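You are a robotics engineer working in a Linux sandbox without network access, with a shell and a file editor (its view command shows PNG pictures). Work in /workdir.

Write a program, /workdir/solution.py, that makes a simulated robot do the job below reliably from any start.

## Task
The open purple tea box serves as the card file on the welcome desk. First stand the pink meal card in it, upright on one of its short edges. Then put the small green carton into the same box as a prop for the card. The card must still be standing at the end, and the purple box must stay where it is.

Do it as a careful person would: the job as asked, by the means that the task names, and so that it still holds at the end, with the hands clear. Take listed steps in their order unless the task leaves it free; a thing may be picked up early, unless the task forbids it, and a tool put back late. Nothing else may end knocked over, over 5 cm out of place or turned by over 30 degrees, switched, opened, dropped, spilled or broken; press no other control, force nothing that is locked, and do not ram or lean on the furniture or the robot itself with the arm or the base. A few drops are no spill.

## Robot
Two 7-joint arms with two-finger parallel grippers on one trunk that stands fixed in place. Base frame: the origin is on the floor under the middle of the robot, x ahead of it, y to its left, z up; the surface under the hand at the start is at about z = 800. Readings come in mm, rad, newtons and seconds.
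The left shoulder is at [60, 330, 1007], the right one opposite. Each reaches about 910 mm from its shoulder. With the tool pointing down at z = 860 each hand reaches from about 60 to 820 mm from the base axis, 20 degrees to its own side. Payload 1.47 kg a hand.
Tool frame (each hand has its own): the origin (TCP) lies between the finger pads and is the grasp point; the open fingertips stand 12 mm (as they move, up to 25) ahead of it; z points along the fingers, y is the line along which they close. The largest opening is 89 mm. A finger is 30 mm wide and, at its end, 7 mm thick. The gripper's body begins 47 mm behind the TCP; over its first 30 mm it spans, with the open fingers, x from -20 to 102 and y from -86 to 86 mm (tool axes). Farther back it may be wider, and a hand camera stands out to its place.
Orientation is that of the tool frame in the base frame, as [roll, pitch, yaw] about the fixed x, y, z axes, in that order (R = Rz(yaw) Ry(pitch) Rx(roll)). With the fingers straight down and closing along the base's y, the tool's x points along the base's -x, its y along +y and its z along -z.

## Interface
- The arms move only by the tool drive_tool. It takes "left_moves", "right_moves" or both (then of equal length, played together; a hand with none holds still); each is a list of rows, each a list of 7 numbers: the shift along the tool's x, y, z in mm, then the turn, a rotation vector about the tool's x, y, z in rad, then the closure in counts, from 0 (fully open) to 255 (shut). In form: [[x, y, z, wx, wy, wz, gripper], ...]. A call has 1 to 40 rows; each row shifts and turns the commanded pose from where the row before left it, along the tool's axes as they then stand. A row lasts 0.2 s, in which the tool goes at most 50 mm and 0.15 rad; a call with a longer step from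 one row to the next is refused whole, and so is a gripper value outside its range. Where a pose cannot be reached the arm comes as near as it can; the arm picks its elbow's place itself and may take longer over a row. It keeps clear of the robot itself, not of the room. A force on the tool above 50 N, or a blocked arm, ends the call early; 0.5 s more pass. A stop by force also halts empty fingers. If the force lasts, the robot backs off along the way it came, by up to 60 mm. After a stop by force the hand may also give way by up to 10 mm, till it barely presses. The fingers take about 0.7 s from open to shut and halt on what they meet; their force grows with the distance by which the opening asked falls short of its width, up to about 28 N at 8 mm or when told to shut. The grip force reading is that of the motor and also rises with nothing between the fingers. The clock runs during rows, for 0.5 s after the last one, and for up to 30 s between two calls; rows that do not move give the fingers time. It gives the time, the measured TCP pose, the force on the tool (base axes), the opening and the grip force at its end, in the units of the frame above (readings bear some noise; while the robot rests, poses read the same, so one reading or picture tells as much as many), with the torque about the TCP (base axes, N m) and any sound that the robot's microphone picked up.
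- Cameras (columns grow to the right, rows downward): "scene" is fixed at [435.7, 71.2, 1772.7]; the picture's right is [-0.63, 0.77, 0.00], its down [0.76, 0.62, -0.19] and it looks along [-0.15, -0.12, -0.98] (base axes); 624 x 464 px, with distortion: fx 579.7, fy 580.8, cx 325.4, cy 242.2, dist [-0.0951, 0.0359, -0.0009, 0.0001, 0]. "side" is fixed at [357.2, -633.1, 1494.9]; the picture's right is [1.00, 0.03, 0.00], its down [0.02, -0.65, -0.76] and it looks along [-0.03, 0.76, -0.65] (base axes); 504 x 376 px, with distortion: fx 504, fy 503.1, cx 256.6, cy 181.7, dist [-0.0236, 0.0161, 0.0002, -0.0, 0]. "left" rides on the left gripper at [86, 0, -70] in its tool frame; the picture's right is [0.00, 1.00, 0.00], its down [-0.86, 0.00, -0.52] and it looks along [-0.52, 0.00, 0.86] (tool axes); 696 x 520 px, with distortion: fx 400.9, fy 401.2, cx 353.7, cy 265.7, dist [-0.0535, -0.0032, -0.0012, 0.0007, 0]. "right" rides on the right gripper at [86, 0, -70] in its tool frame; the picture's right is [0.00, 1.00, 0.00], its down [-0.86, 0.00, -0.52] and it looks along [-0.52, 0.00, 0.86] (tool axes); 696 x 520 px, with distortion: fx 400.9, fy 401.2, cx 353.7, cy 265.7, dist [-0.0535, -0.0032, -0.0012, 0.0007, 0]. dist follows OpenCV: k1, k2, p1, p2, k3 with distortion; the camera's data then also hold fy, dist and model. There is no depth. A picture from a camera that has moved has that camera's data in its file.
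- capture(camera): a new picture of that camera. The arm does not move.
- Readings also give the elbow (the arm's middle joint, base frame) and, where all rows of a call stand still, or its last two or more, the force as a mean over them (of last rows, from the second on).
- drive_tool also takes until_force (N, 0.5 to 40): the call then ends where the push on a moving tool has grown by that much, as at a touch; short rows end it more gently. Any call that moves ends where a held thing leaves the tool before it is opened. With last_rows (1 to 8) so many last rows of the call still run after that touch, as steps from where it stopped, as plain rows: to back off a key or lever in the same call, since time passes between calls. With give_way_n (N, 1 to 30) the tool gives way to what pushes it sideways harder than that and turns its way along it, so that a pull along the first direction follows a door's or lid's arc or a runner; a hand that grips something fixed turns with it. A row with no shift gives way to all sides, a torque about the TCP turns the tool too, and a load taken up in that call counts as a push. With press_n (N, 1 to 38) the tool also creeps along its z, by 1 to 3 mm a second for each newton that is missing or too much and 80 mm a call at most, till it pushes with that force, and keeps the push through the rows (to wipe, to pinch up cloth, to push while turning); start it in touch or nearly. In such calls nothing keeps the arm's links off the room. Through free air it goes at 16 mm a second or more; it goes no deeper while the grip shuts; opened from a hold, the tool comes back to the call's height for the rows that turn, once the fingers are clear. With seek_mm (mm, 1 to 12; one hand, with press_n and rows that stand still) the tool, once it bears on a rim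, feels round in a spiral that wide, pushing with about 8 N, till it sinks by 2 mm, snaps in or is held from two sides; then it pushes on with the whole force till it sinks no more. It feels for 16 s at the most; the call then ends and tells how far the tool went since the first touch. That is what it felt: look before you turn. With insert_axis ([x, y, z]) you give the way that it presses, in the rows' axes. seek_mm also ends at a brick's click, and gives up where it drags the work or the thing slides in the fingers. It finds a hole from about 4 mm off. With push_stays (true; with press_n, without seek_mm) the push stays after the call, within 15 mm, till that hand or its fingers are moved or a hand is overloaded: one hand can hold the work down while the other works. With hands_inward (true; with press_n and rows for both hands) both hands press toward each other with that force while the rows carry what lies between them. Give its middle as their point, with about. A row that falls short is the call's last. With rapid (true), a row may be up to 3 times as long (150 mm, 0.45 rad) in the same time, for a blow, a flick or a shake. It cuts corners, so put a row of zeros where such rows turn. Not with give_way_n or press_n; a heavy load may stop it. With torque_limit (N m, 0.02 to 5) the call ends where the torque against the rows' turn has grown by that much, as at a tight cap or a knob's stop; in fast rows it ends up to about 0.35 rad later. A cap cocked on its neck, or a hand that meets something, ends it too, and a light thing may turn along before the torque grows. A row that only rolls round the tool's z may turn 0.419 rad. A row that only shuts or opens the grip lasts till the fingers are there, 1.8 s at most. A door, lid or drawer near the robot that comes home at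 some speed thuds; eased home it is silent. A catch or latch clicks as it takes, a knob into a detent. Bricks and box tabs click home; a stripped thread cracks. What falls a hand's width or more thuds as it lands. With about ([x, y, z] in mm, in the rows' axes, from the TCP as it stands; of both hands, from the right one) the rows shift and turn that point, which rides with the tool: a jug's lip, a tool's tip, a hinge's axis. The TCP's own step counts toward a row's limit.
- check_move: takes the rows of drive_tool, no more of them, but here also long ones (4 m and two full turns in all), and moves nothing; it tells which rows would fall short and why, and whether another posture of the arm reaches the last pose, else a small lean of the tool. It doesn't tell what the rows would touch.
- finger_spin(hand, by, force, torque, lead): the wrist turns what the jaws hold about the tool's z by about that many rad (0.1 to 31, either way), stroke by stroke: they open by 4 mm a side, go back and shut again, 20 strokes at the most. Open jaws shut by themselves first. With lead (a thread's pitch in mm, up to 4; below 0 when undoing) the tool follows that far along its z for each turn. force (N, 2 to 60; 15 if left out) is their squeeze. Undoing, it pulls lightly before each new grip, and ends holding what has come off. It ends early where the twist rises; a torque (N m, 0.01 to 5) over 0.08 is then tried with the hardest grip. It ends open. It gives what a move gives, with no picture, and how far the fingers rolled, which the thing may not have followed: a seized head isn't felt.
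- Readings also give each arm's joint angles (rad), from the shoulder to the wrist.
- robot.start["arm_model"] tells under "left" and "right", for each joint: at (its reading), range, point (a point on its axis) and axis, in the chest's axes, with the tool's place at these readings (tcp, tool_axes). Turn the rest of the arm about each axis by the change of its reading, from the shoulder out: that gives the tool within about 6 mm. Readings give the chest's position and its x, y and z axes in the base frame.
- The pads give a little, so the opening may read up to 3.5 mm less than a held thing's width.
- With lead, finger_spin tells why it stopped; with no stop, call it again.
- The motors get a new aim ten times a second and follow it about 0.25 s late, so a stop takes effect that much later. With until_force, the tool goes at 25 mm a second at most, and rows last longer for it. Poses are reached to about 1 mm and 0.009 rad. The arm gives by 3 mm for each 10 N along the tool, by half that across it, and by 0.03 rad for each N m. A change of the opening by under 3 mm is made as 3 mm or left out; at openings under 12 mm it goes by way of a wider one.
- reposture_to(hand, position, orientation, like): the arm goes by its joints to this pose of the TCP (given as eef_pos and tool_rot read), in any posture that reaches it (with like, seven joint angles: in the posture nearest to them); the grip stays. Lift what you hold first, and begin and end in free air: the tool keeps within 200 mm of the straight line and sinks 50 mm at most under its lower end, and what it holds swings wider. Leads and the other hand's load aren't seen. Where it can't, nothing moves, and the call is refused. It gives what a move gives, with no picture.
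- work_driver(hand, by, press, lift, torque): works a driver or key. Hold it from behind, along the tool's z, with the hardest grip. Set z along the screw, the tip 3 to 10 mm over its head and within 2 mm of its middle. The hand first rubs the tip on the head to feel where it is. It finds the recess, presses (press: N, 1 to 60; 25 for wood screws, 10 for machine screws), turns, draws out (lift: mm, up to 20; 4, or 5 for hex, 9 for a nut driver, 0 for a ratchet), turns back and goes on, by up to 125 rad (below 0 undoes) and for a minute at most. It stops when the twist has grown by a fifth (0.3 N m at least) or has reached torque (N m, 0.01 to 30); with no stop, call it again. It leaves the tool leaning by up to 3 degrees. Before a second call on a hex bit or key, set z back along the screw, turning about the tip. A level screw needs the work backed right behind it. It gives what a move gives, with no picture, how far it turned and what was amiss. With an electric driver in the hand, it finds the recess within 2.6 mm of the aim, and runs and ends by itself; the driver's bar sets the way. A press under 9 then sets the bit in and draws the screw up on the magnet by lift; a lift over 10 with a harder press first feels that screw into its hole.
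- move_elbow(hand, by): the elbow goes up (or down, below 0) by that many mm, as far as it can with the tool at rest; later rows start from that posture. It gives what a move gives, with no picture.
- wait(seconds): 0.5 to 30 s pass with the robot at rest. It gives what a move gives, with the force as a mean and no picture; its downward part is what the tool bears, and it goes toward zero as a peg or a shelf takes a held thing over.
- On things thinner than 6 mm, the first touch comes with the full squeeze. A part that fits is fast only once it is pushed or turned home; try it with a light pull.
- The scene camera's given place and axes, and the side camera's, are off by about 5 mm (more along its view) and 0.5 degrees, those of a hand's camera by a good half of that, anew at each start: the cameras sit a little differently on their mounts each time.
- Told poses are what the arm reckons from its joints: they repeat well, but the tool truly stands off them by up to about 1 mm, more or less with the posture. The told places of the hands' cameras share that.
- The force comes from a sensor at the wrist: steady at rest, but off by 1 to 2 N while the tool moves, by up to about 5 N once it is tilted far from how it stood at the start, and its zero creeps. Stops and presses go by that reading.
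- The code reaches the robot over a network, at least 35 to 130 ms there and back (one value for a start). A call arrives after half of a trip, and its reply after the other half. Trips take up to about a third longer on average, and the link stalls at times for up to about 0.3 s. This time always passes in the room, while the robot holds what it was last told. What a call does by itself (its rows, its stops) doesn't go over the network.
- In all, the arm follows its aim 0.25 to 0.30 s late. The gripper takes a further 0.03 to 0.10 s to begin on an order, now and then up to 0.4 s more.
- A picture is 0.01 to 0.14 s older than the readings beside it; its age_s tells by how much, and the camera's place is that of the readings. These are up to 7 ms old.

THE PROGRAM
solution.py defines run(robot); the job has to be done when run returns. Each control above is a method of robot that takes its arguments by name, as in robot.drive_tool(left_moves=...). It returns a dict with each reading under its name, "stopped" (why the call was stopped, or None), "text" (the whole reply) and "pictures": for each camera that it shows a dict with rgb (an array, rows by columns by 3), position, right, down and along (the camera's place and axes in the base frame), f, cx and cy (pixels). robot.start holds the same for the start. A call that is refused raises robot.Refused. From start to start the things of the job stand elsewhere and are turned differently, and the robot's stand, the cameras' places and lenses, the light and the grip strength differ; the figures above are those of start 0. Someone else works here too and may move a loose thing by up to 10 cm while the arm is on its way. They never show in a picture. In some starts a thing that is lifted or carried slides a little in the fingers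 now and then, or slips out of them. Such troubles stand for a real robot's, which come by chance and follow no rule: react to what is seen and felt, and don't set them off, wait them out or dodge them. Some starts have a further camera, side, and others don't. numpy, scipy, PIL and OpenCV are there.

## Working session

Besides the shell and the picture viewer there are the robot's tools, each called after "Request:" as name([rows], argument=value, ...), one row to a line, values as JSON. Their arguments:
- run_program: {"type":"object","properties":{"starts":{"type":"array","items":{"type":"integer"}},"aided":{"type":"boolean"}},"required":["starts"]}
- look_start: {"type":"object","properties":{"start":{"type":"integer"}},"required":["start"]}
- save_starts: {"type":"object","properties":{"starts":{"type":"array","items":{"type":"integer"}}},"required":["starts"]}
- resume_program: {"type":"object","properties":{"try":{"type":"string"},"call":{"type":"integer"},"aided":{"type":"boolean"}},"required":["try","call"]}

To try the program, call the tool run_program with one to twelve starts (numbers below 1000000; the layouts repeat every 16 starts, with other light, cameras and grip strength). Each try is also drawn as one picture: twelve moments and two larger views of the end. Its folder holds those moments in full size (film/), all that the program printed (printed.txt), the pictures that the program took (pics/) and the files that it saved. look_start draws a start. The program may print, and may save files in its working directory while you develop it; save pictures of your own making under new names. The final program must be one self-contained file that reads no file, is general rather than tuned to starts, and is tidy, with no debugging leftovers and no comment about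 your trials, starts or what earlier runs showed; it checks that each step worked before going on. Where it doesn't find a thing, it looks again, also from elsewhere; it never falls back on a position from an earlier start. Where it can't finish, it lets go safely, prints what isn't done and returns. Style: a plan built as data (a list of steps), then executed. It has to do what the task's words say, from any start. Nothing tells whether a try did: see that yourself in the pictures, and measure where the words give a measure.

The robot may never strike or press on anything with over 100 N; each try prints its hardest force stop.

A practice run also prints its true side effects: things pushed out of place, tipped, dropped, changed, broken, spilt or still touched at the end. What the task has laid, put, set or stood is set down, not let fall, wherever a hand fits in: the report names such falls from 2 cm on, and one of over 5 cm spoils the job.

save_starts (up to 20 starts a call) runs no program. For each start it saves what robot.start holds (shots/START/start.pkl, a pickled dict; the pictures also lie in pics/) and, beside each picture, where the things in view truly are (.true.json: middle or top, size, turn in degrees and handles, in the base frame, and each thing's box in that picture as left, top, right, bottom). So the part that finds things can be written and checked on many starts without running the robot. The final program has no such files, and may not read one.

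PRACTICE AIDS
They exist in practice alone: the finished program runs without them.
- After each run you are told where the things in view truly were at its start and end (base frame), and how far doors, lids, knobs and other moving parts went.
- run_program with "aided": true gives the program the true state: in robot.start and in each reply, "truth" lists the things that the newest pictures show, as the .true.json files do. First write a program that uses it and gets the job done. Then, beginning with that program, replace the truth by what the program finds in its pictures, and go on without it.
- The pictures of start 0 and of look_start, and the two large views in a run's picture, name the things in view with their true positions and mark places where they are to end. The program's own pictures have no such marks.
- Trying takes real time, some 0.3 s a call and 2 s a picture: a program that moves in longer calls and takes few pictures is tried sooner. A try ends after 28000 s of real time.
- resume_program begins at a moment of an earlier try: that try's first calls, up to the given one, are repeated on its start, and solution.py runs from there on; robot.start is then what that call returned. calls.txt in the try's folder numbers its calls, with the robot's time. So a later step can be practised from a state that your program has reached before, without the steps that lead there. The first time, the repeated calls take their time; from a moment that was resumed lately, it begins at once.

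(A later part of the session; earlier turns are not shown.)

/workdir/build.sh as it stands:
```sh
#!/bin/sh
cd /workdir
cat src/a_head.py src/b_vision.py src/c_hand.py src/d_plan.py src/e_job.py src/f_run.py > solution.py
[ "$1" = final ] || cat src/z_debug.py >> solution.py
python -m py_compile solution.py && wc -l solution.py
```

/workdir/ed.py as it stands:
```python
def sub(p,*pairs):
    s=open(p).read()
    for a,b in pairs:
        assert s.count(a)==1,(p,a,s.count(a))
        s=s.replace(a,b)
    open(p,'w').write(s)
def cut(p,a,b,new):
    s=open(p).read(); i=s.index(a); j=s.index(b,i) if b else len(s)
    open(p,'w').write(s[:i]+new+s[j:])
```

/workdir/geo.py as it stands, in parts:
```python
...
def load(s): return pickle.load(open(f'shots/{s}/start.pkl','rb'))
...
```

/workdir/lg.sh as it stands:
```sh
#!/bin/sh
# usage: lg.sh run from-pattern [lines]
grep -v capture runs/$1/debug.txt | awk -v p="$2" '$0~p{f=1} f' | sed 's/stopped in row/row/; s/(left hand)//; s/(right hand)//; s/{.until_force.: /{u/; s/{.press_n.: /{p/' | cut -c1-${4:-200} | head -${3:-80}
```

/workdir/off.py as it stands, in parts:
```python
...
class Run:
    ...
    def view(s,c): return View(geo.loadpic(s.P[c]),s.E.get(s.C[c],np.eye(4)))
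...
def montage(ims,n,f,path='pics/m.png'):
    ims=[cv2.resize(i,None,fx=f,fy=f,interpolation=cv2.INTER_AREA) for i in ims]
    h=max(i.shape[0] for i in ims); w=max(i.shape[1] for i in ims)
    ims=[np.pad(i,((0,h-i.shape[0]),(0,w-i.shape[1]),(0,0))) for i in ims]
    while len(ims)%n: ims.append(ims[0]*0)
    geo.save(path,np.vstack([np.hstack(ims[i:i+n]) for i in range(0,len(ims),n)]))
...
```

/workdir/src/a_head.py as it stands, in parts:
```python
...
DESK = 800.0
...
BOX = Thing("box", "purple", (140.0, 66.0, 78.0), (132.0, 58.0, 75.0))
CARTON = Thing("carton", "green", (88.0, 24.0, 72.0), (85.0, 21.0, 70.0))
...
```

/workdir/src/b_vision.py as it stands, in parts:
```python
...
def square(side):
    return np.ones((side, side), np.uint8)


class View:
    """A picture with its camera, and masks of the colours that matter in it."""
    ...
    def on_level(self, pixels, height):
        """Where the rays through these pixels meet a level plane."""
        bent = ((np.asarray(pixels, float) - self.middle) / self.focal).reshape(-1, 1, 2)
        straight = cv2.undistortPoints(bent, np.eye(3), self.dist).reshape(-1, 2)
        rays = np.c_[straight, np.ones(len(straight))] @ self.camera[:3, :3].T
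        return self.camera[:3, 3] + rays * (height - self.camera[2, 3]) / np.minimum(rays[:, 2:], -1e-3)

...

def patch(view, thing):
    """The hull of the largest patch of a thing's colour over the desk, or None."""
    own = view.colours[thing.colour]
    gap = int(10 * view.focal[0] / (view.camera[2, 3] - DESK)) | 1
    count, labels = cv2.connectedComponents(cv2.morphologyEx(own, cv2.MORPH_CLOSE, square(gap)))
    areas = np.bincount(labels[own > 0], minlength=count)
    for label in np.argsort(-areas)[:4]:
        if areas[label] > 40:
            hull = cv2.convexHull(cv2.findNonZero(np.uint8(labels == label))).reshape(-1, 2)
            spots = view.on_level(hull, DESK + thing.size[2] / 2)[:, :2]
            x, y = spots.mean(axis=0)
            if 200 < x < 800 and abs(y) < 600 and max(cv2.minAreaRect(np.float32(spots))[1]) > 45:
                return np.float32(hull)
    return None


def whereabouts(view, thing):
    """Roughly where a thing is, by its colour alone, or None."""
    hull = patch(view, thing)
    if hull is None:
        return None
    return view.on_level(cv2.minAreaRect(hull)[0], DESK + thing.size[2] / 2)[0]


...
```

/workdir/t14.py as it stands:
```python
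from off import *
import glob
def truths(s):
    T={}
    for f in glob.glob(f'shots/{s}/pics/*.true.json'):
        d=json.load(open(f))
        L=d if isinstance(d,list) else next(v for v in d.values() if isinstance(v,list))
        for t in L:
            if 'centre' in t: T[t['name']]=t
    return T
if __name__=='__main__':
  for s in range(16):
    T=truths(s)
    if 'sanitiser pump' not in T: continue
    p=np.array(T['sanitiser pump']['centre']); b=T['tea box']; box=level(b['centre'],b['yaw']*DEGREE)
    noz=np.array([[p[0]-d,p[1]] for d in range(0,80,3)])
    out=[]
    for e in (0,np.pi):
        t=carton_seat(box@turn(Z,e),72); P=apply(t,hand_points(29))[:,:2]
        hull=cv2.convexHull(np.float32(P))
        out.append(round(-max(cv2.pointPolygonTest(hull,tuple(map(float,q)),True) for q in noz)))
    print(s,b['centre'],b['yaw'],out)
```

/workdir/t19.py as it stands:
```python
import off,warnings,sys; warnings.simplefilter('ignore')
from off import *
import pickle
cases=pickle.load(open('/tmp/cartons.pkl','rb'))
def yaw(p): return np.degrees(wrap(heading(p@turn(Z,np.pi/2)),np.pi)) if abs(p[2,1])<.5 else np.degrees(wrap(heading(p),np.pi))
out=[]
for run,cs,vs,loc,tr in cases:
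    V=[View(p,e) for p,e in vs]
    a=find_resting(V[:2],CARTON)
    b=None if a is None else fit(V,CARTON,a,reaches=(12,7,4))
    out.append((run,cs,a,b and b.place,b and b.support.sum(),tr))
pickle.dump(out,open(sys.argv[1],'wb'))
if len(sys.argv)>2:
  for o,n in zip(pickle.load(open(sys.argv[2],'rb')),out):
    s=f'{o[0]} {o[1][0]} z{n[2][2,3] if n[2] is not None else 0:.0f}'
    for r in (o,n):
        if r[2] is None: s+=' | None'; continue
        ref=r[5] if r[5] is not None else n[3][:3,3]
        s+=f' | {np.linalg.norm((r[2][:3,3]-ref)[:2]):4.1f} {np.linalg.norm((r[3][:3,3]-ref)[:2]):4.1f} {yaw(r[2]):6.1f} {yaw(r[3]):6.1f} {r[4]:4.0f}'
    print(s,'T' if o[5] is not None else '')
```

View /workdir/pics/m.png

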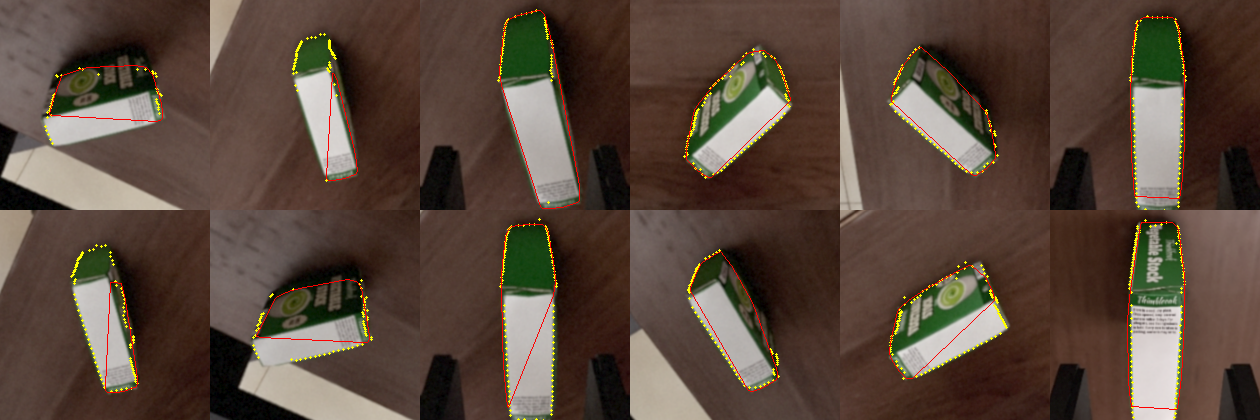

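```bash
cd /workdir && cat > /tmp/e5.py <<'EOF'
from ed import *
sub('src/b_vision.py',('''    gap = int(10 * view.focal[0] / (view.camera[2, 3] - DESK)) | 1
''','''    gap = int(10 * view.focal[0] / (view.camera[2, 3] - DESK)) | 1
    if thing is CARTON:
        own = own | view.colours["white"] & cv2.dilate(own, square(3 * gap))
'''))
EOF
PYTHONPATH=. python /tmp/e5.py; python t19.py /tmp/c_new.pkl /tmp/c_old.pkl | awk '{print $1,$2,$3,$(NF-6),$(NF-5),$(NF-4),$(NF-3),$(NF-2),$(NF-1),$NF}' | paste - - ; cat t3.py | head -30
```

```text
021_start1 33 z836 | 0.2 0.2 19.1 18.9 306 T	021_start1 163 z836 | 1.5 1.4 19.0 19.8 678 T
021_start2 33 z836 | 0.4 0.4 -73.5 -73.4 438 T	021_start2 163 z836 | 0.8 0.5 -72.8 -72.5 744 T
021_start2 205 z836 | 0.4 0.4 89.5 89.7 660 T	021_start4 33 z836 | 0.5 0.4 67.4 67.5 309 T
021_start4 164 z836 | 0.8 0.9 66.5 66.4 612 T	021_start4 199 z836 | 0.6 0.9 63.9 64.1 588 T
021_start4 234 z836 | 0.4 0.4 65.2 65.3 582 T	021_start5 33 z836 | 0.4 0.4 10.3 10.3 471 T
021_start5 201 z836 | 0.4 0.3 11.3 10.2 720 T	021_start5 231 z836 | 0.5 0.2 7.7 8.0 849 T
027_start6 33 z836 | 1.1 1.0 5.9 5.9 387 T	027_start6 162 z836 | 0.4 0.2 7.9 6.8 651 T
027_start7 33 z836 | 0.8 0.8 70.1 70.1 384 T	027_start7 199 z836 | 0.6 0.5 68.5 68.9 720 T
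027_start8 33 z836 | 0.6 0.5 -57.1 -57.1 375 T	027_start8 163 z836 | 0.2 0.5 -57.6 -57.4 870 T
027_start9 33 z836 | 0.4 0.4 -83.8 -83.8 474 T	027_start9 206 z836 | 0.1 0.3 -83.5 -83.5 768 T
028_start6 168 z836 | 0.5 0.6 7.2 7.1 429 T	028_start6 184 z812 | 0.6 0.2 -83.5 -83.6 720 T
028_start6 217 z844 | 1.6 0.8 -46.4 -44.7 654 T	029_start6 309 z844 | 0.7 1.0 1.2 -0.1 690 T
029_start6 330 z844 | 0.4 0.5 1.2 0.5 735 T	034_start7 235 z812 | 0.3 0.7 -16.2 -16.4 732 T
034_start7 268 z844 | 1.2 0.8 -43.4 -44.4 672 T	034_start7 292 z844 | 0.4 0.5 -44.4 -44.9 768 T
034_start7 313 z844 | 0.8 0.8 -44.3 -44.6 780 T	034_start7 334 z844 | 0.6 0.9 -44.5 -44.8 744 T
034_start7 355 z844 | 0.9 1.0 -44.2 -44.7 774 T	034_start7 376 z844 | 0.8 0.7 -44.7 -44.5 768 T
034_start7 397 z844 | 0.5 0.5 -44.3 -44.3 777 T	034_start7 419 z844 | 0.7 0.8 -44.3 -44.3 762 T
035_start7 298 z844 | 1.3 1.3 -45.2 -45.0 702 T	036_start28 231 z844 357 | 0.8 0.0 43.8 44.0 471
036_start28 259 z844 444 | 0.2 0.0 45.4 45.4 723	036_start28 293 z844 411 | 0.3 0.0 44.2 44.6 618
036_start28 340 z844 378 | 0.2 0.0 0.6 -0.0 657	
from data import *; from truth import truth
np.set_printoptions(precision=2,suppress=True,linewidth=200)
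S={k:[] for k in ('card','wood','purple','green','cardrel','arm')}
def ch(px): px=px.astype(float)+6; return np.c_[np.log(px[:,0]/px[:,1]),np.log(px[:,2]/px[:,1]),np.log(px.mean(1))]
def samp(p,P):
    uv=proj(p,P).round().astype(int); h,w=p['rgb'].shape[:2]; ok=(uv[:,0]>=0)&(uv[:,0]<w)&(uv[:,1]>=0)&(uv[:,1]<h); uv=uv[ok]
    return cv2.blur(p['rgb'],(3,3))[uv[:,1],uv[:,0]]
for s in range(16):
    d=load(s); T=truth(s)
    for cam,p in d['pictures'].items():
        c=np.array(T['meal card']['centre']); g=np.array([(x,y,0) for x in range(-25,26,5) for y in range(-25,26,5)])
        a=samp(p,c+g)
        w=ch(samp(p,np.array([(x,y,800) for x in range(310,700,10) for y in range(-300,300,10)]))); wm=np.median(w,0); S['wood'].append(wm)
        if len(a)>60:
            m=np.median(ch(a),0)
            if m[0]>.2 and m[2]>4.3: S['card'].append(m); S['cardrel'].append(m-wm)
        al=ch(cv2.blur(p['rgb'],(3,3)).reshape(-1,3))
        q=al[(al[:,1]>.45)&(al[:,0]>.2)]
        if len(q)>100: S['purple'].append(np.median(q,0))
        q=al[(al[:,0]<-.3)&(al[:,1]<-.25)]
        if len(q)>100: S['green'].append(np.median(q,0))
for k,v in S.items():
    if v: print(k,len(v),*np.percentile(np.array(v),[0,10,50,90,100],axis=0).T)
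```

```bash
cd /workdir && cat > /tmp/e6.py <<'EOF'
from ed import *
cut('src/b_vision.py','def patch(view','def whereabouts','''def patch(view, thing):
    """The hull of the largest patch of a thing's colour over the desk, or None. The carton's takes in its label."""
    def joined(mask):
        return cv2.connectedComponents(cv2.morphologyEx(mask, cv2.MORPH_CLOSE, square(gap)))[1]

    def hull(mask):
        return np.float32(cv2.convexHull(cv2.findNonZero(np.uint8(mask))).reshape(-1, 2))
    own = view.colours[thing.colour]
    gap = int(10 * view.focal[0] / (view.camera[2, 3] - DESK)) | 1
    labels = joined(own)
    areas = np.bincount(labels[own > 0], minlength=1)
    for label in np.argsort(-areas)[:4]:
        if areas[label] > 40:
            spots = view.on_level(hull(labels == label), DESK + thing.size[2] / 2)[:, :2]
            x, y = spots.mean(axis=0)
            if 200 < x < 800 and abs(y) < 600 and max(cv2.minAreaRect(np.float32(spots))[1]) > 45:
                label_too = view.colours["white"] * (thing is CARTON) & cv2.dilate(own, square(3 * gap))
                wholes = joined(own | label_too)
                return hull(wholes == wholes[labels == label].max())
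    return None


''')
EOF
PYTHONPATH=. python /tmp/e6.py; python t19.py /tmp/c_new.pkl /tmp/c_old.pkl | awk '{print $1,$2,$3,$(NF-5),$(NF-4),$(NF-3),$(NF-2),$(NF-1),$NF}' | tail -18 | paste - - ; cat > t21.py <<'EOF'
from off import *
from t14 import truths
import pickle,glob
for d in sorted(glob.glob('shots/*')):
    s=int(d[6:]); T=truths(s); st=pickle.load(open(d+'/start.pkl','rb')); o=[]
    for c,p in st['pictures'].items():
        w=whereabouts(View(p),CARTON)
        o.append(f"{c[:2]}:"+('-' if w is None else f"{np.linalg.norm(w[:2]-T['stock cube box']['centre'][:2]):.0f}"))
    print(s,*o,end=' | ')
EOF
python t21.py
```

```text
028_start6 184 z812 0.6 0.2 -83.5 -83.6 720 T	028_start6 217 z844 1.6 0.8 -46.4 -44.7 654 T
029_start6 309 z844 0.7 1.0 1.2 -0.1 690 T	029_start6 330 z844 0.4 0.5 1.2 0.5 735 T
034_start7 235 z812 0.3 0.7 -16.2 -16.4 732 T	034_start7 268 z844 1.2 0.8 -43.4 -44.4 672 T
034_start7 292 z844 0.4 0.5 -44.4 -44.9 768 T	034_start7 313 z844 0.8 0.8 -44.3 -44.6 780 T
034_start7 334 z844 0.6 0.9 -44.5 -44.8 744 T	034_start7 355 z844 0.9 1.0 -44.2 -44.7 774 T
034_start7 376 z844 0.8 0.7 -44.7 -44.5 768 T	034_start7 397 z844 0.5 0.5 -44.3 -44.3 777 T
034_start7 419 z844 0.7 0.8 -44.3 -44.3 762 T	035_start7 298 z844 1.3 1.3 -45.2 -45.0 702 T
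036_start28 231 z844 | 0.8 0.0 43.8 44.0 471	036_start28 259 z844 | 0.2 0.0 45.4 45.4 723
036_start28 293 z844 | 0.3 0.0 44.2 44.6 618	036_start28 340 z844 | 0.2 0.0 0.6 -0.0 657
0 sc:8 ri:7 le:4 si:10 | 1 sc:17 ri:3 le:16 si:6 | 10 sc:24 ri:3 le:3 si:15 | 11 sc:13 ri:4 le:2 si:9 | 12 sc:9 ri:10 le:18 si:27 | 13 sc:8 ri:6 le:16 si:4 | 14 sc:1 ri:13 le:12 si:2 | 15 sc:6 ri:3 le:5 si:4 | 2 sc:7 ri:6 le:9 si:6 | 3 sc:14 ri:9 le:12 si:32 | 4 sc:7 ri:10 le:11 si:3 | 5 sc:18 ri:2 le:10 si:12 | 6 sc:17 ri:2 le:9 si:21 | 7 sc:7 ri:7 le:2 si:4 | 8 sc:14 ri:5 le:5 si:11 | 9 sc:2 ri:2 le:8 si:57 | 
```

```bash
cd /workdir && ./build.sh && awk 'length>120{print FILENAME": "FNR}' src/[a-f]*.py
```

```text
1656 solution.py
```

Request:
run_program(starts=[45,47,44,33,37,40,34,36], aided=false)

```text
start 45: the program ran to its end; ended at 263 s after 224 calls; force stops 0; side effects: none; picture: runs/042_start45/film.png
truly, at the start (base frame, mm): meal card middle [374.0, 254.0, 801.0], turned 85.0 degrees; tea box top [569.0, 114.0, 803.0], turned -178.0 degrees; stock cube box middle [487.0, -5.0, 836.0], turned -123.0 degrees; tea box middle [569.0, 114.0, 839.0], turned -178.0 degrees; sanitiser pump middle [714.0, 90.0, 964.0], slid to -0.0 (shut 0.0, open 13.0); coin middle [370.0, 400.0, 805.0], turned 90.0 degrees; guest counter reset button middle [690.0, -86.0, 863.0], slid to -0.0 (shut 0.0, open 4.0); rubber stamp middle [530.0, 325.0, 839.0], turned -90.0 degrees; guest counter count button middle [690.0, -128.0, 863.0], slid to -0.0 (shut 0.0, open 4.0); coin middle [370.0, 450.0, 805.0], turned 90.0 degrees; coin dish middle [370.0, 450.0, 804.0], turned -90.0 degrees; coin middle [370.0, 500.0, 805.0], turned 90.0 degrees; ticket tray middle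 [350.0, -235.0, 810.0], turned -90.0 degrees; sanitiser bottle middle [730.0, 90.0, 869.0], turned -90.0 degrees; meal ticket printer print button middle [628.0, -355.0, 888.0], slid to -0.0 (shut 0.0, open 4.0); meal ticket printer lid middle [716.0, -330.0, 892.0], turned to -0.0 degrees (shut 0.0, open 100.0)
truly, at the end (base frame, mm): meal card middle [591.0, 86.0, 866.0], turned 92.0 degrees; tea box top [569.0, 111.0, 803.0], turned -178.0 degrees; stock cube box middle [558.0, 106.0, 839.0], turned -178.0 degrees; tea box middle [569.0, 111.0, 839.0], turned -178.0 degrees; coin middle [370.0, 450.0, 805.0], turned 90.0 degrees; coin middle [370.0, 500.0, 805.0], turned 90.0 degrees; coin dish middle [370.0, 450.0, 804.0], turned -90.0 degrees; coin middle [370.0, 400.0, 805.0], turned 90.0 degrees; ticket tray middle [350.0, -235.0, 810.0], turned -90.0 degrees; rubber stamp middle [530.0, 325.0, 839.0], turned -90.0 degrees; meal ticket printer print button middle [628.0, -355.0, 888.0], slid to -0.0 (shut 0.0, open 4.0)
truly, parts that move: sanitiser pump slides from 0 (shut) to 13 (open) mm: -0 at the start, -0 to -0 on the way, -0 at the end; guest counter reset button slides from 0 (shut) to 4 (open) mm: -0 at the start, -0 to -0 on the way, -0 at the end; guest counter count button slides from 0 (shut) to 4 (open) mm: -0 at the start, -0 to -0 on the way, -0 at the end; meal ticket printer print button slides from 0 (shut) to 4 (open) mm: -0 at the start, -0 to -0 on the way, -0 at the end; meal ticket printer lid turns from 0 (shut) to 100 (open) degrees: -0 at the start, -0 to -0 on the way, -0 at the end; top welcome desk drawer slides from 0 (shut) to 468 (open) mm: 0 at the start, 0 to 0 on the way, 0 at the end; middle welcome desk drawer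 slides from 0 (shut) to 468 (open) mm: 0 at the start, 0 to 0 on the way, 0 at the end
find the box: the box is not where it was
The card stands in the box, and the carton props it.

start 47: the program ran to its end; ended at 242 s after 188 calls; force stops 0; side effects: none; picture: runs/042_start47/film.png
truly, at the start (base frame, mm): meal card middle [330.0, -22.0, 801.0], turned 40.0 degrees; tea box top [578.0, -70.0, 803.0], turned -75.0 degrees; stock cube box middle [366.0, -145.0, 836.0], turned 107.0 degrees; tea box middle [578.0, -70.0, 839.0], turned -75.0 degrees; ticket tray middle [350.0, -426.0, 810.0], turned -90.0 degrees; meal ticket printer print button middle [628.0, -355.0, 888.0], slid to -0.0 (shut 0.0, open 4.0); rubber stamp middle [530.0, 134.0, 839.0], turned -90.0 degrees; sanitiser pump middle [714.0, 90.0, 964.0], slid to -0.0 (shut 0.0, open 13.0); meal ticket printer lid middle [716.0, -330.0, 892.0], turned to -0.0 degrees (shut 0.0, open 100.0); guest counter count button middle [690.0, -128.0, 863.0], slid to -0.0 (shut 0.0, open 4.0); guest counter reset button middle [690.0, -86.0, 863.0], slid to -0.0 (shut 0.0, open 4.0)
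truly, at the end (base frame, mm): meal card middle [558.0, -92.0, 866.0], turned 15.0 degrees; tea box top [578.0, -70.0, 803.0], turned -75.0 degrees; stock cube box middle [573.0, -55.0, 839.0], turned 106.0 degrees; tea box middle [578.0, -70.0, 839.0], turned -75.0 degrees; ticket tray middle [350.0, -426.0, 810.0], turned -90.0 degrees; coin middle [370.0, 450.0, 805.0], turned 90.0 degrees; coin middle [370.0, 500.0, 805.0], turned 90.0 degrees; coin dish middle [370.0, 450.0, 804.0], turned -90.0 degrees; coin middle [370.0, 400.0, 805.0], turned 90.0 degrees; meal ticket printer print button middle [628.0, -355.0, 888.0], slid to -0.0 (shut 0.0, open 4.0)
truly, parts that move: meal ticket printer print button slides from 0 (shut) to 4 (open) mm: -0 at the start, -0 to -0 on the way, -0 at the end; sanitiser pump slides from 0 (shut) to 13 (open) mm: -0 at the start, -0 to -0 on the way, -0 at the end; meal ticket printer lid turns from 0 (shut) to 100 (open) degrees: -0 at the start, -0 to -0 on the way, -0 at the end; guest counter count button slides from 0 (shut) to 4 (open) mm: -0 at the start, -0 to -0 on the way, -0 at the end; guest counter reset button slides from 0 (shut) to 4 (open) mm: -0 at the start, -0 to -0 on the way, -0 at the end; top welcome desk drawer slides from 0 (shut) to 468 (open) mm: 0 at the start, 0 to 0 on the way, 0 at the end
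The card stands in the box, and the carton props it.

start 44: the program ran to its end; ended at 244 s after 203 calls; force stops 0; side effects: none; picture: runs/042_start44/film.png
truly, at the start (base frame, mm): meal card middle [455.0, 135.0, 801.0], turned -64.0 degrees; tea box top [567.0, -85.0, 803.0], turned -104.0 degrees; stock cube box middle [519.0, -241.0, 836.0], turned 141.0 degrees; tea box middle [567.0, -85.0, 839.0], turned -104.0 degrees; ticket tray middle [400.0, -413.0, 810.0], turned -90.0 degrees; meal ticket printer print button middle [678.0, -405.0, 888.0], slid to -0.0 (shut 0.0, open 4.0); rubber stamp middle [580.0, 147.0, 839.0], turned -90.0 degrees; coin middle [420.0, 350.0, 805.0], turned 90.0 degrees; guest counter count button middle [740.0, -178.0, 863.0], slid to -0.0 (shut 0.0, open 4.0)
truly, at the end (base frame, mm): meal card middle [547.0, -61.0, 866.0], turned -14.0 degrees; stock cube box middle [563.0, -100.0, 839.0], turned -104.0 degrees; tea box middle [567.0, -85.0, 839.0], turned -104.0 degrees; ticket tray middle [400.0, -413.0, 810.0], turned -90.0 degrees; coin middle [420.0, 450.0, 805.0], turned 90.0 degrees; coin middle [420.0, 400.0, 805.0], turned 90.0 degrees; coin dish middle [420.0, 400.0, 804.0], turned -90.0 degrees; coin middle [420.0, 350.0, 805.0], turned 90.0 degrees; meal ticket printer print button middle [678.0, -405.0, 888.0], slid to -0.0 (shut 0.0, open 4.0)
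truly, parts that move: meal ticket printer print button slides from 0 (shut) to 4 (open) mm: -0 at the start, -0 to -0 on the way, -0 at the end; guest counter count button slides from 0 (shut) to 4 (open) mm: -0 at the start, -0 to -0 on the way, -0 at the end; sanitiser pump slides from 0 (shut) to 13 (open) mm: -0 at the start, -0 to -0 on the way, -0 at the end; top welcome desk drawer slides from 0 (shut) to 468 (open) mm: 0 at the start, 0 to 0 on the way, 0 at the end; guest counter reset button slides from 0 (shut) to 4 (open) mm: -0 at the start, -0 to -0 on the way, -0 at the end; meal ticket printer lid turns from 0 (shut) to 100 (open) degrees: -0 at the start, -0 to -0 on the way, -0 at the end; right welcome desk door turns from 0 (shut) to 108 (open) degrees: 0 at the start, 0 to 0 on the way, 0 at the end
The card stands in the box, and the carton props it.

start 33: the program ran to its end; ended at 279 s after 215 calls; force stops 0; side effects: none; picture: runs/042_start33/film.png
truly, at the start (base frame, mm): meal card middle [336.0, 91.0, 801.0], turned -178.0 degrees; tea box top [595.0, 54.0, 803.0], turned 179.0 degrees; stock cube box middle [385.0, -20.0, 836.0], turned 110.0 degrees; tea box middle [595.0, 54.0, 839.0], turned 179.0 degrees; ticket tray middle [350.0, -246.0, 810.0], turned -90.0 degrees; coin middle [370.0, 350.0, 805.0], turned 90.0 degrees; sanitiser pump middle [714.0, 40.0, 964.0], slid to -0.0 (shut 0.0, open 13.0); rubber stamp middle [530.0, 314.0, 839.0], turned -90.0 degrees; guest counter reset button middle [690.0, -136.0, 863.0], slid to -0.0 (shut 0.0, open 4.0); guest counter count button middle [690.0, -178.0, 863.0], slid to -0.0 (shut 0.0, open 4.0); coin middle [370.0, 400.0, 805.0], turned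 90.0 degrees; coin dish middle [370.0, 400.0, 804.0], turned -90.0 degrees; coin middle [370.0, 450.0, 805.0], turned 90.0 degrees
truly, at the end (base frame, mm): meal card middle [613.0, 29.0, 866.0], turned -92.0 degrees; tea box top [595.0, 54.0, 803.0], turned 178.0 degrees; stock cube box middle [581.0, 52.0, 839.0], turned -2.0 degrees; tea box middle [595.0, 54.0, 839.0], turned 178.0 degrees; coin middle [370.0, 450.0, 805.0], turned 90.0 degrees; coin middle [370.0, 400.0, 805.0], turned 90.0 degrees; coin dish middle [370.0, 400.0, 804.0], turned -90.0 degrees; coin middle [370.0, 350.0, 805.0], turned 90.0 degrees; ticket tray middle [350.0, -246.0, 810.0], turned -90.0 degrees; rubber stamp middle [530.0, 314.0, 839.0], turned -90.0 degrees; meal ticket printer print button middle [628.0, -405.0, 888.0], slid to -0.0 (shut 0.0, open 4.0)
truly, parts that move: sanitiser pump slides from 0 (shut) to 13 (open) mm: -0 at the start, -0 to -0 on the way, -0 at the end; guest counter reset button slides from 0 (shut) to 4 (open) mm: -0 at the start, -0 to -0 on the way, -0 at the end; guest counter count button slides from 0 (shut) to 4 (open) mm: -0 at the start, -0 to -0 on the way, -0 at the end; meal ticket printer print button slides from 0 (shut) to 4 (open) mm: -0 at the start, -0 to -0 on the way, -0 at the end; top welcome desk drawer slides from 0 (shut) to 468 (open) mm: 0 at the start, 0 to 0 on the way, 0 at the end; middle welcome desk drawer slides from 0 (shut) to 468 (open) mm: 0 at the start, 0 to 0 on the way, 0 at the end; meal ticket printer lid turns from 0 (shut) to 100 (open) degrees: -0 at the start, -0 to -0 on the way, -0 at the end
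stand the card in the box: the card did not come down on the box's floor
The card stands in the box, and the carton props it.

start 37: the program ran to its end; ended at 249 s after 200 calls; force stops 1, the hardest at 50 N; side effects: none; picture: runs/042_start37/film.png
truly, at the start (base frame, mm): meal card middle [380.0, 171.0, 801.0], turned 7.0 degrees; tea box top [574.0, 107.0, 803.0], turned 70.0 degrees; stock cube box middle [439.0, -19.0, 836.0], turned -80.0 degrees; tea box middle [574.0, 107.0, 839.0], turned 70.0 degrees; ticket tray middle [350.0, -200.0, 810.0], turned -90.0 degrees; coin middle [370.0, 400.0, 805.0], turned 90.0 degrees; rubber stamp middle [530.0, 360.0, 839.0], turned -90.0 degrees; coin middle [370.0, 450.0, 805.0], turned 90.0 degrees; coin dish middle [370.0, 450.0, 804.0], turned -90.0 degrees
truly, at the end (base frame, mm): meal card middle [556.0, 133.0, 866.0], turned -20.0 degrees; stock cube box middle [566.0, 94.0, 839.0], turned 70.0 degrees; tea box middle [574.0, 107.0, 839.0], turned 70.0 degrees; coin middle [370.0, 450.0, 805.0], turned 90.0 degrees; coin middle [370.0, 500.0, 805.0], turned 90.0 degrees; coin dish middle [370.0, 450.0, 804.0], turned -90.0 degrees; coin middle [370.0, 400.0, 805.0], turned 90.0 degrees; rubber stamp middle [530.0, 360.0, 839.0], turned -90.0 degrees; ticket tray middle [350.0, -200.0, 810.0], turned -90.0 degrees; meal ticket printer print button middle [628.0, -355.0, 888.0], slid to -0.0 (shut 0.0, open 4.0)
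truly, parts that move: meal ticket printer print button slides from 0 (shut) to 4 (open) mm: -0 at the start, -0 to -0 on the way, -0 at the end; sanitiser pump slides from 0 (shut) to 13 (open) mm: -0 at the start, -0 to -0 on the way, -0 at the end; top welcome desk drawer slides from 0 (shut) to 468 (open) mm: 0 at the start, 0 to 0 on the way, 0 at the end; guest counter reset button slides from 0 (shut) to 4 (open) mm: -0 at the start, -0 to -0 on the way, -0 at the end; guest counter count button slides from 0 (shut) to 4 (open) mm: -0 at the start, -0 to -0 on the way, -0 at the end; meal ticket printer lid turns from 0 (shut) to 100 (open) degrees: -0 at the start, -0 to -0 on the way, -0 at the end
The card stands in the box, and the carton props it.

start 40: the program ran to its end; ended at 238 s after 207 calls; force stops 0; side effects: none; picture: runs/042_start40/film.png
truly, at the start (base frame, mm): meal card middle [287.0, 40.0, 801.0], turned 98.0 degrees; tea box top [429.0, 12.0, 803.0], turned -22.0 degrees; stock cube box middle [319.0, -116.0, 836.0], turned 33.0 degrees; tea box middle [429.0, 12.0, 839.0], turned -22.0 degrees; ticket tray middle [350.0, -283.0, 810.0], turned -90.0 degrees; rubber stamp middle [530.0, 277.0, 839.0], turned -90.0 degrees; meal ticket printer print button middle [628.0, -355.0, 888.0], slid to -0.0 (shut 0.0, open 4.0); guest counter count button middle [690.0, -128.0, 863.0], slid to -0.0 (shut 0.0, open 4.0); sanitiser pump middle [714.0, 90.0, 964.0], slid to -0.0 (shut 0.0, open 13.0); guest counter reset button middle [690.0, -86.0, 863.0], slid to -0.0 (shut 0.0, open 4.0); coin middle [370.0, 400.0, 805.0], turned 90.0 degrees; meal ticket printer lid middle [716.0, -330.0, 892.0], turned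 to -0.0 degrees (shut 0.0, open 100.0)
truly, at the end (base frame, mm): meal card middle [402.0, -4.0, 866.0], turned 68.0 degrees; stock cube box middle [442.0, 4.0, 839.0], turned 157.0 degrees; tea box middle [429.0, 12.0, 839.0], turned -22.0 degrees; coin middle [370.0, 450.0, 805.0], turned 90.0 degrees; coin middle [370.0, 500.0, 805.0], turned 90.0 degrees; coin dish middle [370.0, 450.0, 804.0], turned -90.0 degrees; coin middle [370.0, 400.0, 805.0], turned 90.0 degrees; ticket tray middle [350.0, -283.0, 810.0], turned -90.0 degrees; meal ticket printer print button middle [628.0, -355.0, 888.0], slid to -0.0 (shut 0.0, open 4.0); rubber stamp middle [530.0, 277.0, 839.0], turned -90.0 degrees
truly, parts that move: meal ticket printer print button slides from 0 (shut) to 4 (open) mm: -0 at the start, -0 to -0 on the way, -0 at the end; guest counter count button slides from 0 (shut) to 4 (open) mm: -0 at the start, -0 to -0 on the way, -0 at the end; sanitiser pump slides from 0 (shut) to 13 (open) mm: -0 at the start, -0 to -0 on the way, -0 at the end; guest counter reset button slides from 0 (shut) to 4 (open) mm: -0 at the start, -0 to -0 on the way, -0 at the end; meal ticket printer lid turns from 0 (shut) to 100 (open) degrees: -0 at the start, -0 to -0 on the way, -0 at the end; top welcome desk drawer slides from 0 (shut) to 468 (open) mm: 0 at the start, 0 to 0 on the way, 0 at the end
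The card stands in the box, and the carton props it.

start 34: the program ran to its end; ended at 253 s after 204 calls; force stops 0; side effects: none; picture: runs/042_start34/film.png
truly, at the start (base frame, mm): meal card middle [404.0, 126.0, 801.0], turned -84.0 degrees; stock cube box middle [458.0, -122.0, 836.0], turned 18.0 degrees; tea box middle [527.0, 102.0, 839.0], turned -72.0 degrees; ticket tray middle [350.0, -249.0, 810.0], turned -90.0 degrees; rubber stamp middle [530.0, 311.0, 839.0], turned -90.0 degrees; guest counter count button middle [690.0, -128.0, 863.0], slid to -0.0 (shut 0.0, open 4.0); guest counter reset button middle [690.0, -86.0, 863.0], slid to -0.0 (shut 0.0, open 4.0); sanitiser pump middle [714.0, 90.0, 964.0], slid to -0.0 (shut 0.0, open 13.0); meal ticket printer print button middle [628.0, -355.0, 888.0], slid to -0.0 (shut 0.0, open 4.0); coin middle [370.0, 400.0, 805.0], turned 90.0 degrees
truly, at the end (base frame, mm): meal card middle [497.0, 113.0, 866.0], turned -162.0 degrees; stock cube box middle [527.0, 90.0, 839.0], turned 108.0 degrees; tea box middle [527.0, 102.0, 839.0], turned -72.0 degrees; coin middle [370.0, 450.0, 805.0], turned 90.0 degrees; coin middle [370.0, 500.0, 805.0], turned 90.0 degrees; coin dish middle [370.0, 450.0, 804.0], turned -90.0 degrees; coin middle [370.0, 400.0, 805.0], turned 90.0 degrees; ticket tray middle [350.0, -249.0, 810.0], turned -90.0 degrees; rubber stamp middle [530.0, 311.0, 839.0], turned -90.0 degrees; meal ticket printer print button middle [628.0, -355.0, 888.0], slid to -0.0 (shut 0.0, open 4.0)
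truly, parts that move: guest counter count button slides from 0 (shut) to 4 (open) mm: -0 at the start, -0 to -0 on the way, -0 at the end; guest counter reset button slides from 0 (shut) to 4 (open) mm: -0 at the start, -0 to -0 on the way, -0 at the end; sanitiser pump slides from 0 (shut) to 13 (open) mm: -0 at the start, -0 to -0 on the way, -0 at the end; meal ticket printer print button slides from 0 (shut) to 4 (open) mm: -0 at the start, -0 to -0 on the way, -0 at the end; top welcome desk drawer slides from 0 (shut) to 468 (open) mm: 0 at the start, 0 to 0 on the way, 0 at the end; meal ticket printer lid turns from 0 (shut) to 100 (open) degrees: -0 at the start, -0 to -0 on the way, -0 at the end
The card stands in the box, and the carton props it.

start 36: the program ran to its end; ended at 239 s after 205 calls; force stops 0; side effects: none; picture: runs/042_start36/film.png
truly, at the start (base frame, mm): meal card middle [392.0, 149.0, 801.0], turned 118.0 degrees; tea box top [540.0, 130.0, 803.0], turned 112.0 degrees; stock cube box middle [521.0, -123.0, 836.0], turned -23.0 degrees; tea box middle [540.0, 130.0, 839.0], turned 112.0 degrees; ticket tray middle [400.0, -277.0, 810.0], turned -90.0 degrees; coin middle [420.0, 400.0, 805.0], turned 90.0 degrees; rubber stamp middle [580.0, 283.0, 839.0], turned -90.0 degrees; coin middle [420.0, 450.0, 805.0], turned 90.0 degrees; coin dish middle [420.0, 450.0, 804.0], turned -90.0 degrees; guest counter reset button middle [740.0, -86.0, 863.0], slid to -0.0 (shut 0.0, open 4.0); coin middle [420.0, 500.0, 805.0], turned 90.0 degrees; guest counter count button middle [740.0, -128.0, 863.0], slid to -0.0 (shut 0.0, open 4.0)
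truly, at the end (base frame, mm): meal card middle [509.0, 141.0, 866.0], turned -158.0 degrees; stock cube box middle [543.0, 118.0, 839.0], turned -69.0 degrees; tea box middle [540.0, 130.0, 839.0], turned 112.0 degrees; coin middle [420.0, 450.0, 805.0], turned 90.0 degrees; coin middle [420.0, 500.0, 805.0], turned 90.0 degrees; coin dish middle [420.0, 450.0, 804.0], turned -90.0 degrees; coin middle [420.0, 400.0, 805.0], turned 90.0 degrees; ticket tray middle [400.0, -277.0, 810.0], turned -90.0 degrees; rubber stamp middle [580.0, 283.0, 839.0], turned -90.0 degrees
truly, parts that move: guest counter reset button slides from 0 (shut) to 4 (open) mm: -0 at the start, -0 to -0 on the way, -0 at the end; guest counter count button slides from 0 (shut) to 4 (open) mm: -0 at the start, -0 to -0 on the way, -0 at the end; sanitiser pump slides from 0 (shut) to 13 (open) mm: -0 at the start, -0 to -0 on the way, -0 at the end; top welcome desk drawer slides from 0 (shut) to 468 (open) mm: 0 at the start, 0 to 0 on the way, 0 at the end; meal ticket printer print button slides from 0 (shut) to 4 (open) mm: -0 at the start, -0 to -0 on the way, -0 at the end; meal ticket printer lid turns from 0 (shut) to 100 (open) degrees: -0 at the start, -0 to -0 on the way, -0 at the end
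The card stands in the box, and the carton props it.
```

```bash
cd /workdir && python sm.py 042 | cut -c1-260; echo; ./lg.sh 042_start33 "STEP stand" 24 170; echo; grep -B8 -A4 "passed its limit" runs/042_start37/debug.txt | grep -v capture | cut -c1-200; echo; ./lg.sh 042_start45 "STEP find the box" 22 150
```

```text
042_start33 (336,91,2) [r 60mm 32d c2.4] (330,145,33) [l 66mm 0d c1.4] (266,150,33) cslip 0.5 
   TROUBLE the card did not come down on the box's floor cslip 0.0 
   insp -19,18,6 take_carton left 1  slip 0.3,0.0 slip 0.1,-0.1 
   insp -19,17,6 in
042_start34 (404,126,-84) [r 78mm -63d c2.5] (334,112,34) [l 71mm 0d c1.5] (268,97,34) cslip -0.5 
   insp -20,-18,-7 take_carton left 1  slip 0.1,-0.0 slip 0.1,-0.1 
   insp -20,-18,-7 in
042_start36 (392,149,-62) [l 105mm 96d c1.7] (373,48,36) [l 79mm 0d c1.5] (316,94,38) cslip 2.5 
   insp 22,16,8 take_carton right 1 slip 1.1,1.7 slip 0.1,2.1 
   insp 22,16,8 in
042_start37 (380,171,7) <88 stopped in row 6 (left hand): the force on the tool passed its limit at 50 N (the readings> [l 55mm 27d c1.4] (333,187,36) [l 70mm 0d c1.5] (266,175,35) cslip 0.5 
   insp 18,19,6 take_carton left 0  slip 1.1,-0.0 slip 0.7,0.1 
   insp 18,19,6 in
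042_start40 (287,40,-82) [r 117mm -63d c3.5] (316,150,30) [l 52mm 0d c1.3] (265,149,30) cslip -3.5 
   insp -19,-17,-7 take_carton left 0  slip 0.0,0.0 slip -0.4,-0.0 
   insp -18,-17,-7 in
042_start44 (455,135,-64) [r 164mm 30d c2.3] (374,-6,-29) [r 111mm 0d c1.7] (317,-99,-29) cslip -5.2 
   insp -18,-16,-8 take_carton right 0 slip 3.9,9.1 slip 3.8,9.3 
   insp -18,-17,-7 in
042_start45 
   TROUBLE the box is not where it was (374,254,85) [l 58mm -51d c1.4] (334,219,31) [l 73mm 0d c1.5] (265,199,31) cslip -3.0 
   insp 21,-14,-6 take_carton left 1  slip -0.1,-0.2 slip 0.1,-0.1 
   insp 21,-14,-6 in
042_start47 (330,-21,40) [l 138mm 0d c1.9] (265,90,42) cslip 0.5 
   insp 16,-17,-8 take_carton right 0 slip 0.6,-0.1 slip 0.2,-0.1 
   insp 16,-17,-8 in

STEP stand the card in the box call 146 real 312
  best_seat left [-5.7  3.1 -1.   0. ] (0.5s)
    148 l 6  t 182.5 [603.1, 40.5, 1026.4] w 2.4 F [0.6, 0.5, 0.4] el 1216 
      fit box [593.   53.6 839. ] [  0.    0.  178.5] [[204.0, 66.0, 0.0]] True
  confirm box [593.   53.6 839. ] [  0.    0.  178.5]  (0.0s)
  card_slip [-0.1  0.   0. ] [0.  0.5 0. ]  (0.0s)
    151 l 1  t 183.7 [600.7, 39.8, 1025.0] w 2.4 F [0.2, -0.5, 0.3] el 1220 
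    152 l 30 {u2} t 189.3 [607.3, 28.1, 958.5] w 2.4 F [0.2, -0.4, 0.1] el 1209 row 25 : TOUCH
TROUBLE the card did not come down on the box's floor
    154 l 3  t 190.8 [607.7, 27.8, 1026.6] w 2.4 F [0.0, -0.3, 0.4] el 1206 
STEP bring the card within grasp call 154 real 341
STEP pick up the card call 154 real 341
STEP stand the card in the box call 154 real 341
  best_seat left [ 0.6  3.1 -1.   0. ] (0.5s)
    156 l 1  t 192.5 [601.6, 40.5, 1025.2] w 2.4 F [0.1, -0.2, 0.4] el 1217 
      fit box [594.6  54.2 839. ] [  0.    0.  178.5] [[201.0, 75.0, 0.0]] True
  confirm box [594.6  54.2 839. ] [  0.    0.  178.5]  (0.0s)
  card_slip [0. 0. 0.] [0. 0. 0.]  (0.0s)
    159 l 1  t 193.6 [602.9, 40.8, 1025.0] w 2.4 F [0.0, -0.4, 0.3] el 1216 
    160 l 30 {u2} t 200.3 [611.2, 22.0, 939.2] w 2.4 F [0.1, -0.4, 0.0] el 1200 
    161 l 13 {u2} t 203.2 [611.8, 22.1, 926.6] w 2.4 F [0.1, -0.3, 1.0] el 1198 row 11 : TOUCH
    162 l 2  t 204.4 [611.7, 22.1, 926.5] w 20.0 F [0.1, -0.4, 0.3] el 1198 
    164 l 6  t 206.4 [611.6, 17.2, 975.8] w 20.0 F [0.2, -0.3, 0.1] el 1198 
STEP check the card call 164 real 377

    82 l 8  t 85.3 [380.8, 170.4, 1005.7] w 88.8 F [-0.5, -0.1, 0.1] el 1296 
    84 l 3 {'until_force': 10} t 89.8 [379.8, 170.9, 913.0] w 88.8 F [-0.1, -0.3, -0.3] el 1301 
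      fit card [380.6 171.3 801. ] [   0.     0.  -173.2] [[240.0, 138.0, 0.0]] True
  confirm card [380.6 171.3 801. ] [   0.     0.  -173.2]  (0.0s)
    87 l 5 {'until_force': 10} t 94.2 [379.7, 170.9, 829.0] w 88.8 F [0.0, -0.2, -0.3] el 1304 
    88 l 7 {'until_force': 3} t 96.1 [380.7, 171.2, 814.4] w 88.8 F [-1.3, -0.3, 2.0] el 1303 stopped in row 6 (left hand): the force on the tool passed its limit at 50 N (the readings are from after 
    89 l 16 {'press_n': 6} t 100.0 [326.8, 184.6, 814.0] w 89.6 F [1.5, -0.7, 4.8] el 1302 
    90 l 3  t 101.2 [325.8, 185.1, 840.6] w 88.8 F [-0.1, -0.5, -0.6] el 1298 
  slide_card left 88.8 [380.2 170.9 814.5] [180.    0.  -83.2] way [-53.2  14.2   0. ] swing 27 cost 1.4 (36.1s)
    92 l 7  t 103.5 [326.1, 185.0, 1004.5] w 88.8 F [0.1, -0.4, 0.0] el 1274 

STEP find the box call 61 real 95
  search box [558.9 120.7 839. ] (1.4s)
    65 l 7  t 62.7 [573.6, 121.2, 1024.6] w 88.8 F [0.0, -0.2, -0.1] el 1275 
    68 l 2  t 64.2 [636.2, 127.3, 1024.6] w 88.8 F [0.2, 0.0, -0.4] el 1237 
    71 l 13  t 68.5 [609.1, 99.3, 1024.8] w 88.8 F [0.2, -0.2, 0.0] el 1252 
  search box [570.  117.5 839. ] (2.0s)
    76 l 9  t 72.1 [583.4, 110.3, 1024.3] w 88.8 F [0.2, -0.3, -0.3] el 1269 
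    79 l 13  t 75.7 [567.7, 79.3, 1024.6] w 88.8 F [-0.1, -0.3, -0.5] el 1271 
  locate box [578.8 109.5 839. ] [0.  0.  2.5]  (28.0s)
    82 l 8  t 78.9 [564.0, 109.2, 1024.8] w 88.8 F [0.0, -0.3, -0.1] el 1278 
      fit box [570.  108.9 839. ] [0.  0.  2.4] [[222.0, 78.0, 0.0]] True
TROUBLE the box is not where it was
    85 l 12  t 82.2 [299.3, 468.8, 1120.8] w 88.8 F [0.1, -0.3, -0.3] el 1262 
STEP find the box call 85 real 131
  search box [549.2 132.4 839. ] (1.6s)
    89 l 11  t 86.2 [542.3, 119.6, 1025.9] w 88.8 F [-0.1, -0.2, 0.1] el 1287 
    92 l 13  t 90.5 [572.1, 82.7, 1023.9] w 88.8 F [-0.1, -0.2, 0.0] el 1268 
  locate box [569.8 109.1 839. ] [0.  0.  2.5]  (16.7s)
    95 l 5  t 93.1 [585.2, 109.6, 1024.0] w 88.8 F [-0.1, -0.5, -0.1] el 1268 
      fit box [570.  108.8 839. ] [0.  0.  2.3] [[210.0, 54.0, 0.0]] True
  confirm box [570.  108.8 839. ] [0.  0.  2.3]  (0.0s)
STEP bring the card within grasp call 96 real 152
```

```bash
cd /workdir && cat > /tmp/v.py <<'EOF'
from off import *
A=Run('042_start45'); B=Run('042_start33'); ims=[]
for R,c in ((A,66),(A,69),(A,72),(A,77),(A,80),(B,149)):
    v=R.view(c); im=geo.gam(np.uint8(v.rgb),.75).copy(); h=patch(v,BOX)
    if h is not None: cv2.polylines(im,[np.int32(h)],True,(255,255,0),2)
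    print(c,whereabouts(v,BOX)); ims.append(im)
montage(ims,3,.6)
EOF
PYTHONPATH=. python /tmp/v.py
```

```text
Traceback (most recent call last):
  File "/tmp/v.py", line 1, in <module>
    from off import *
  File "/workdir/off.py", line 2, in <module>
    import re,json,pc,geo,time,numpy as np,cv2
  File "/workdir/geo.py", line 1, in <module>
    import numpy as np, cv2, pickle, json
ModuleNotFoundError: No module named 'cv2'
```

View /workdir/pics/m.png

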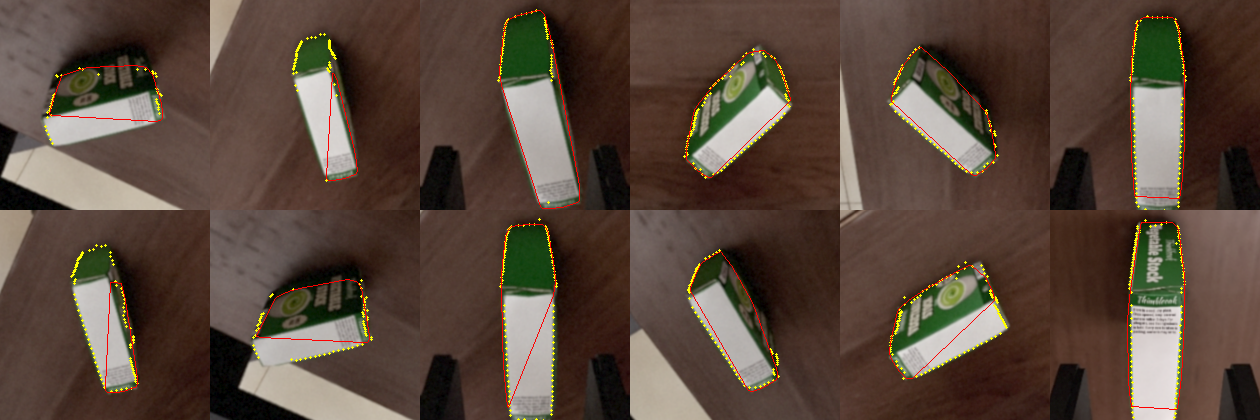

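```bash
cd /workdir && cp /tmp/v.py v8.py && python v8.py
```

```text
66 [621.6 126.6 839. ]
69 [609.7 114.4 839. ]
72 [566.9  86.4 839. ]
77 [574.8  91.7 839. ]
80 [561.   90.7 839. ]
149 [583.5  53.3 839. ]
```

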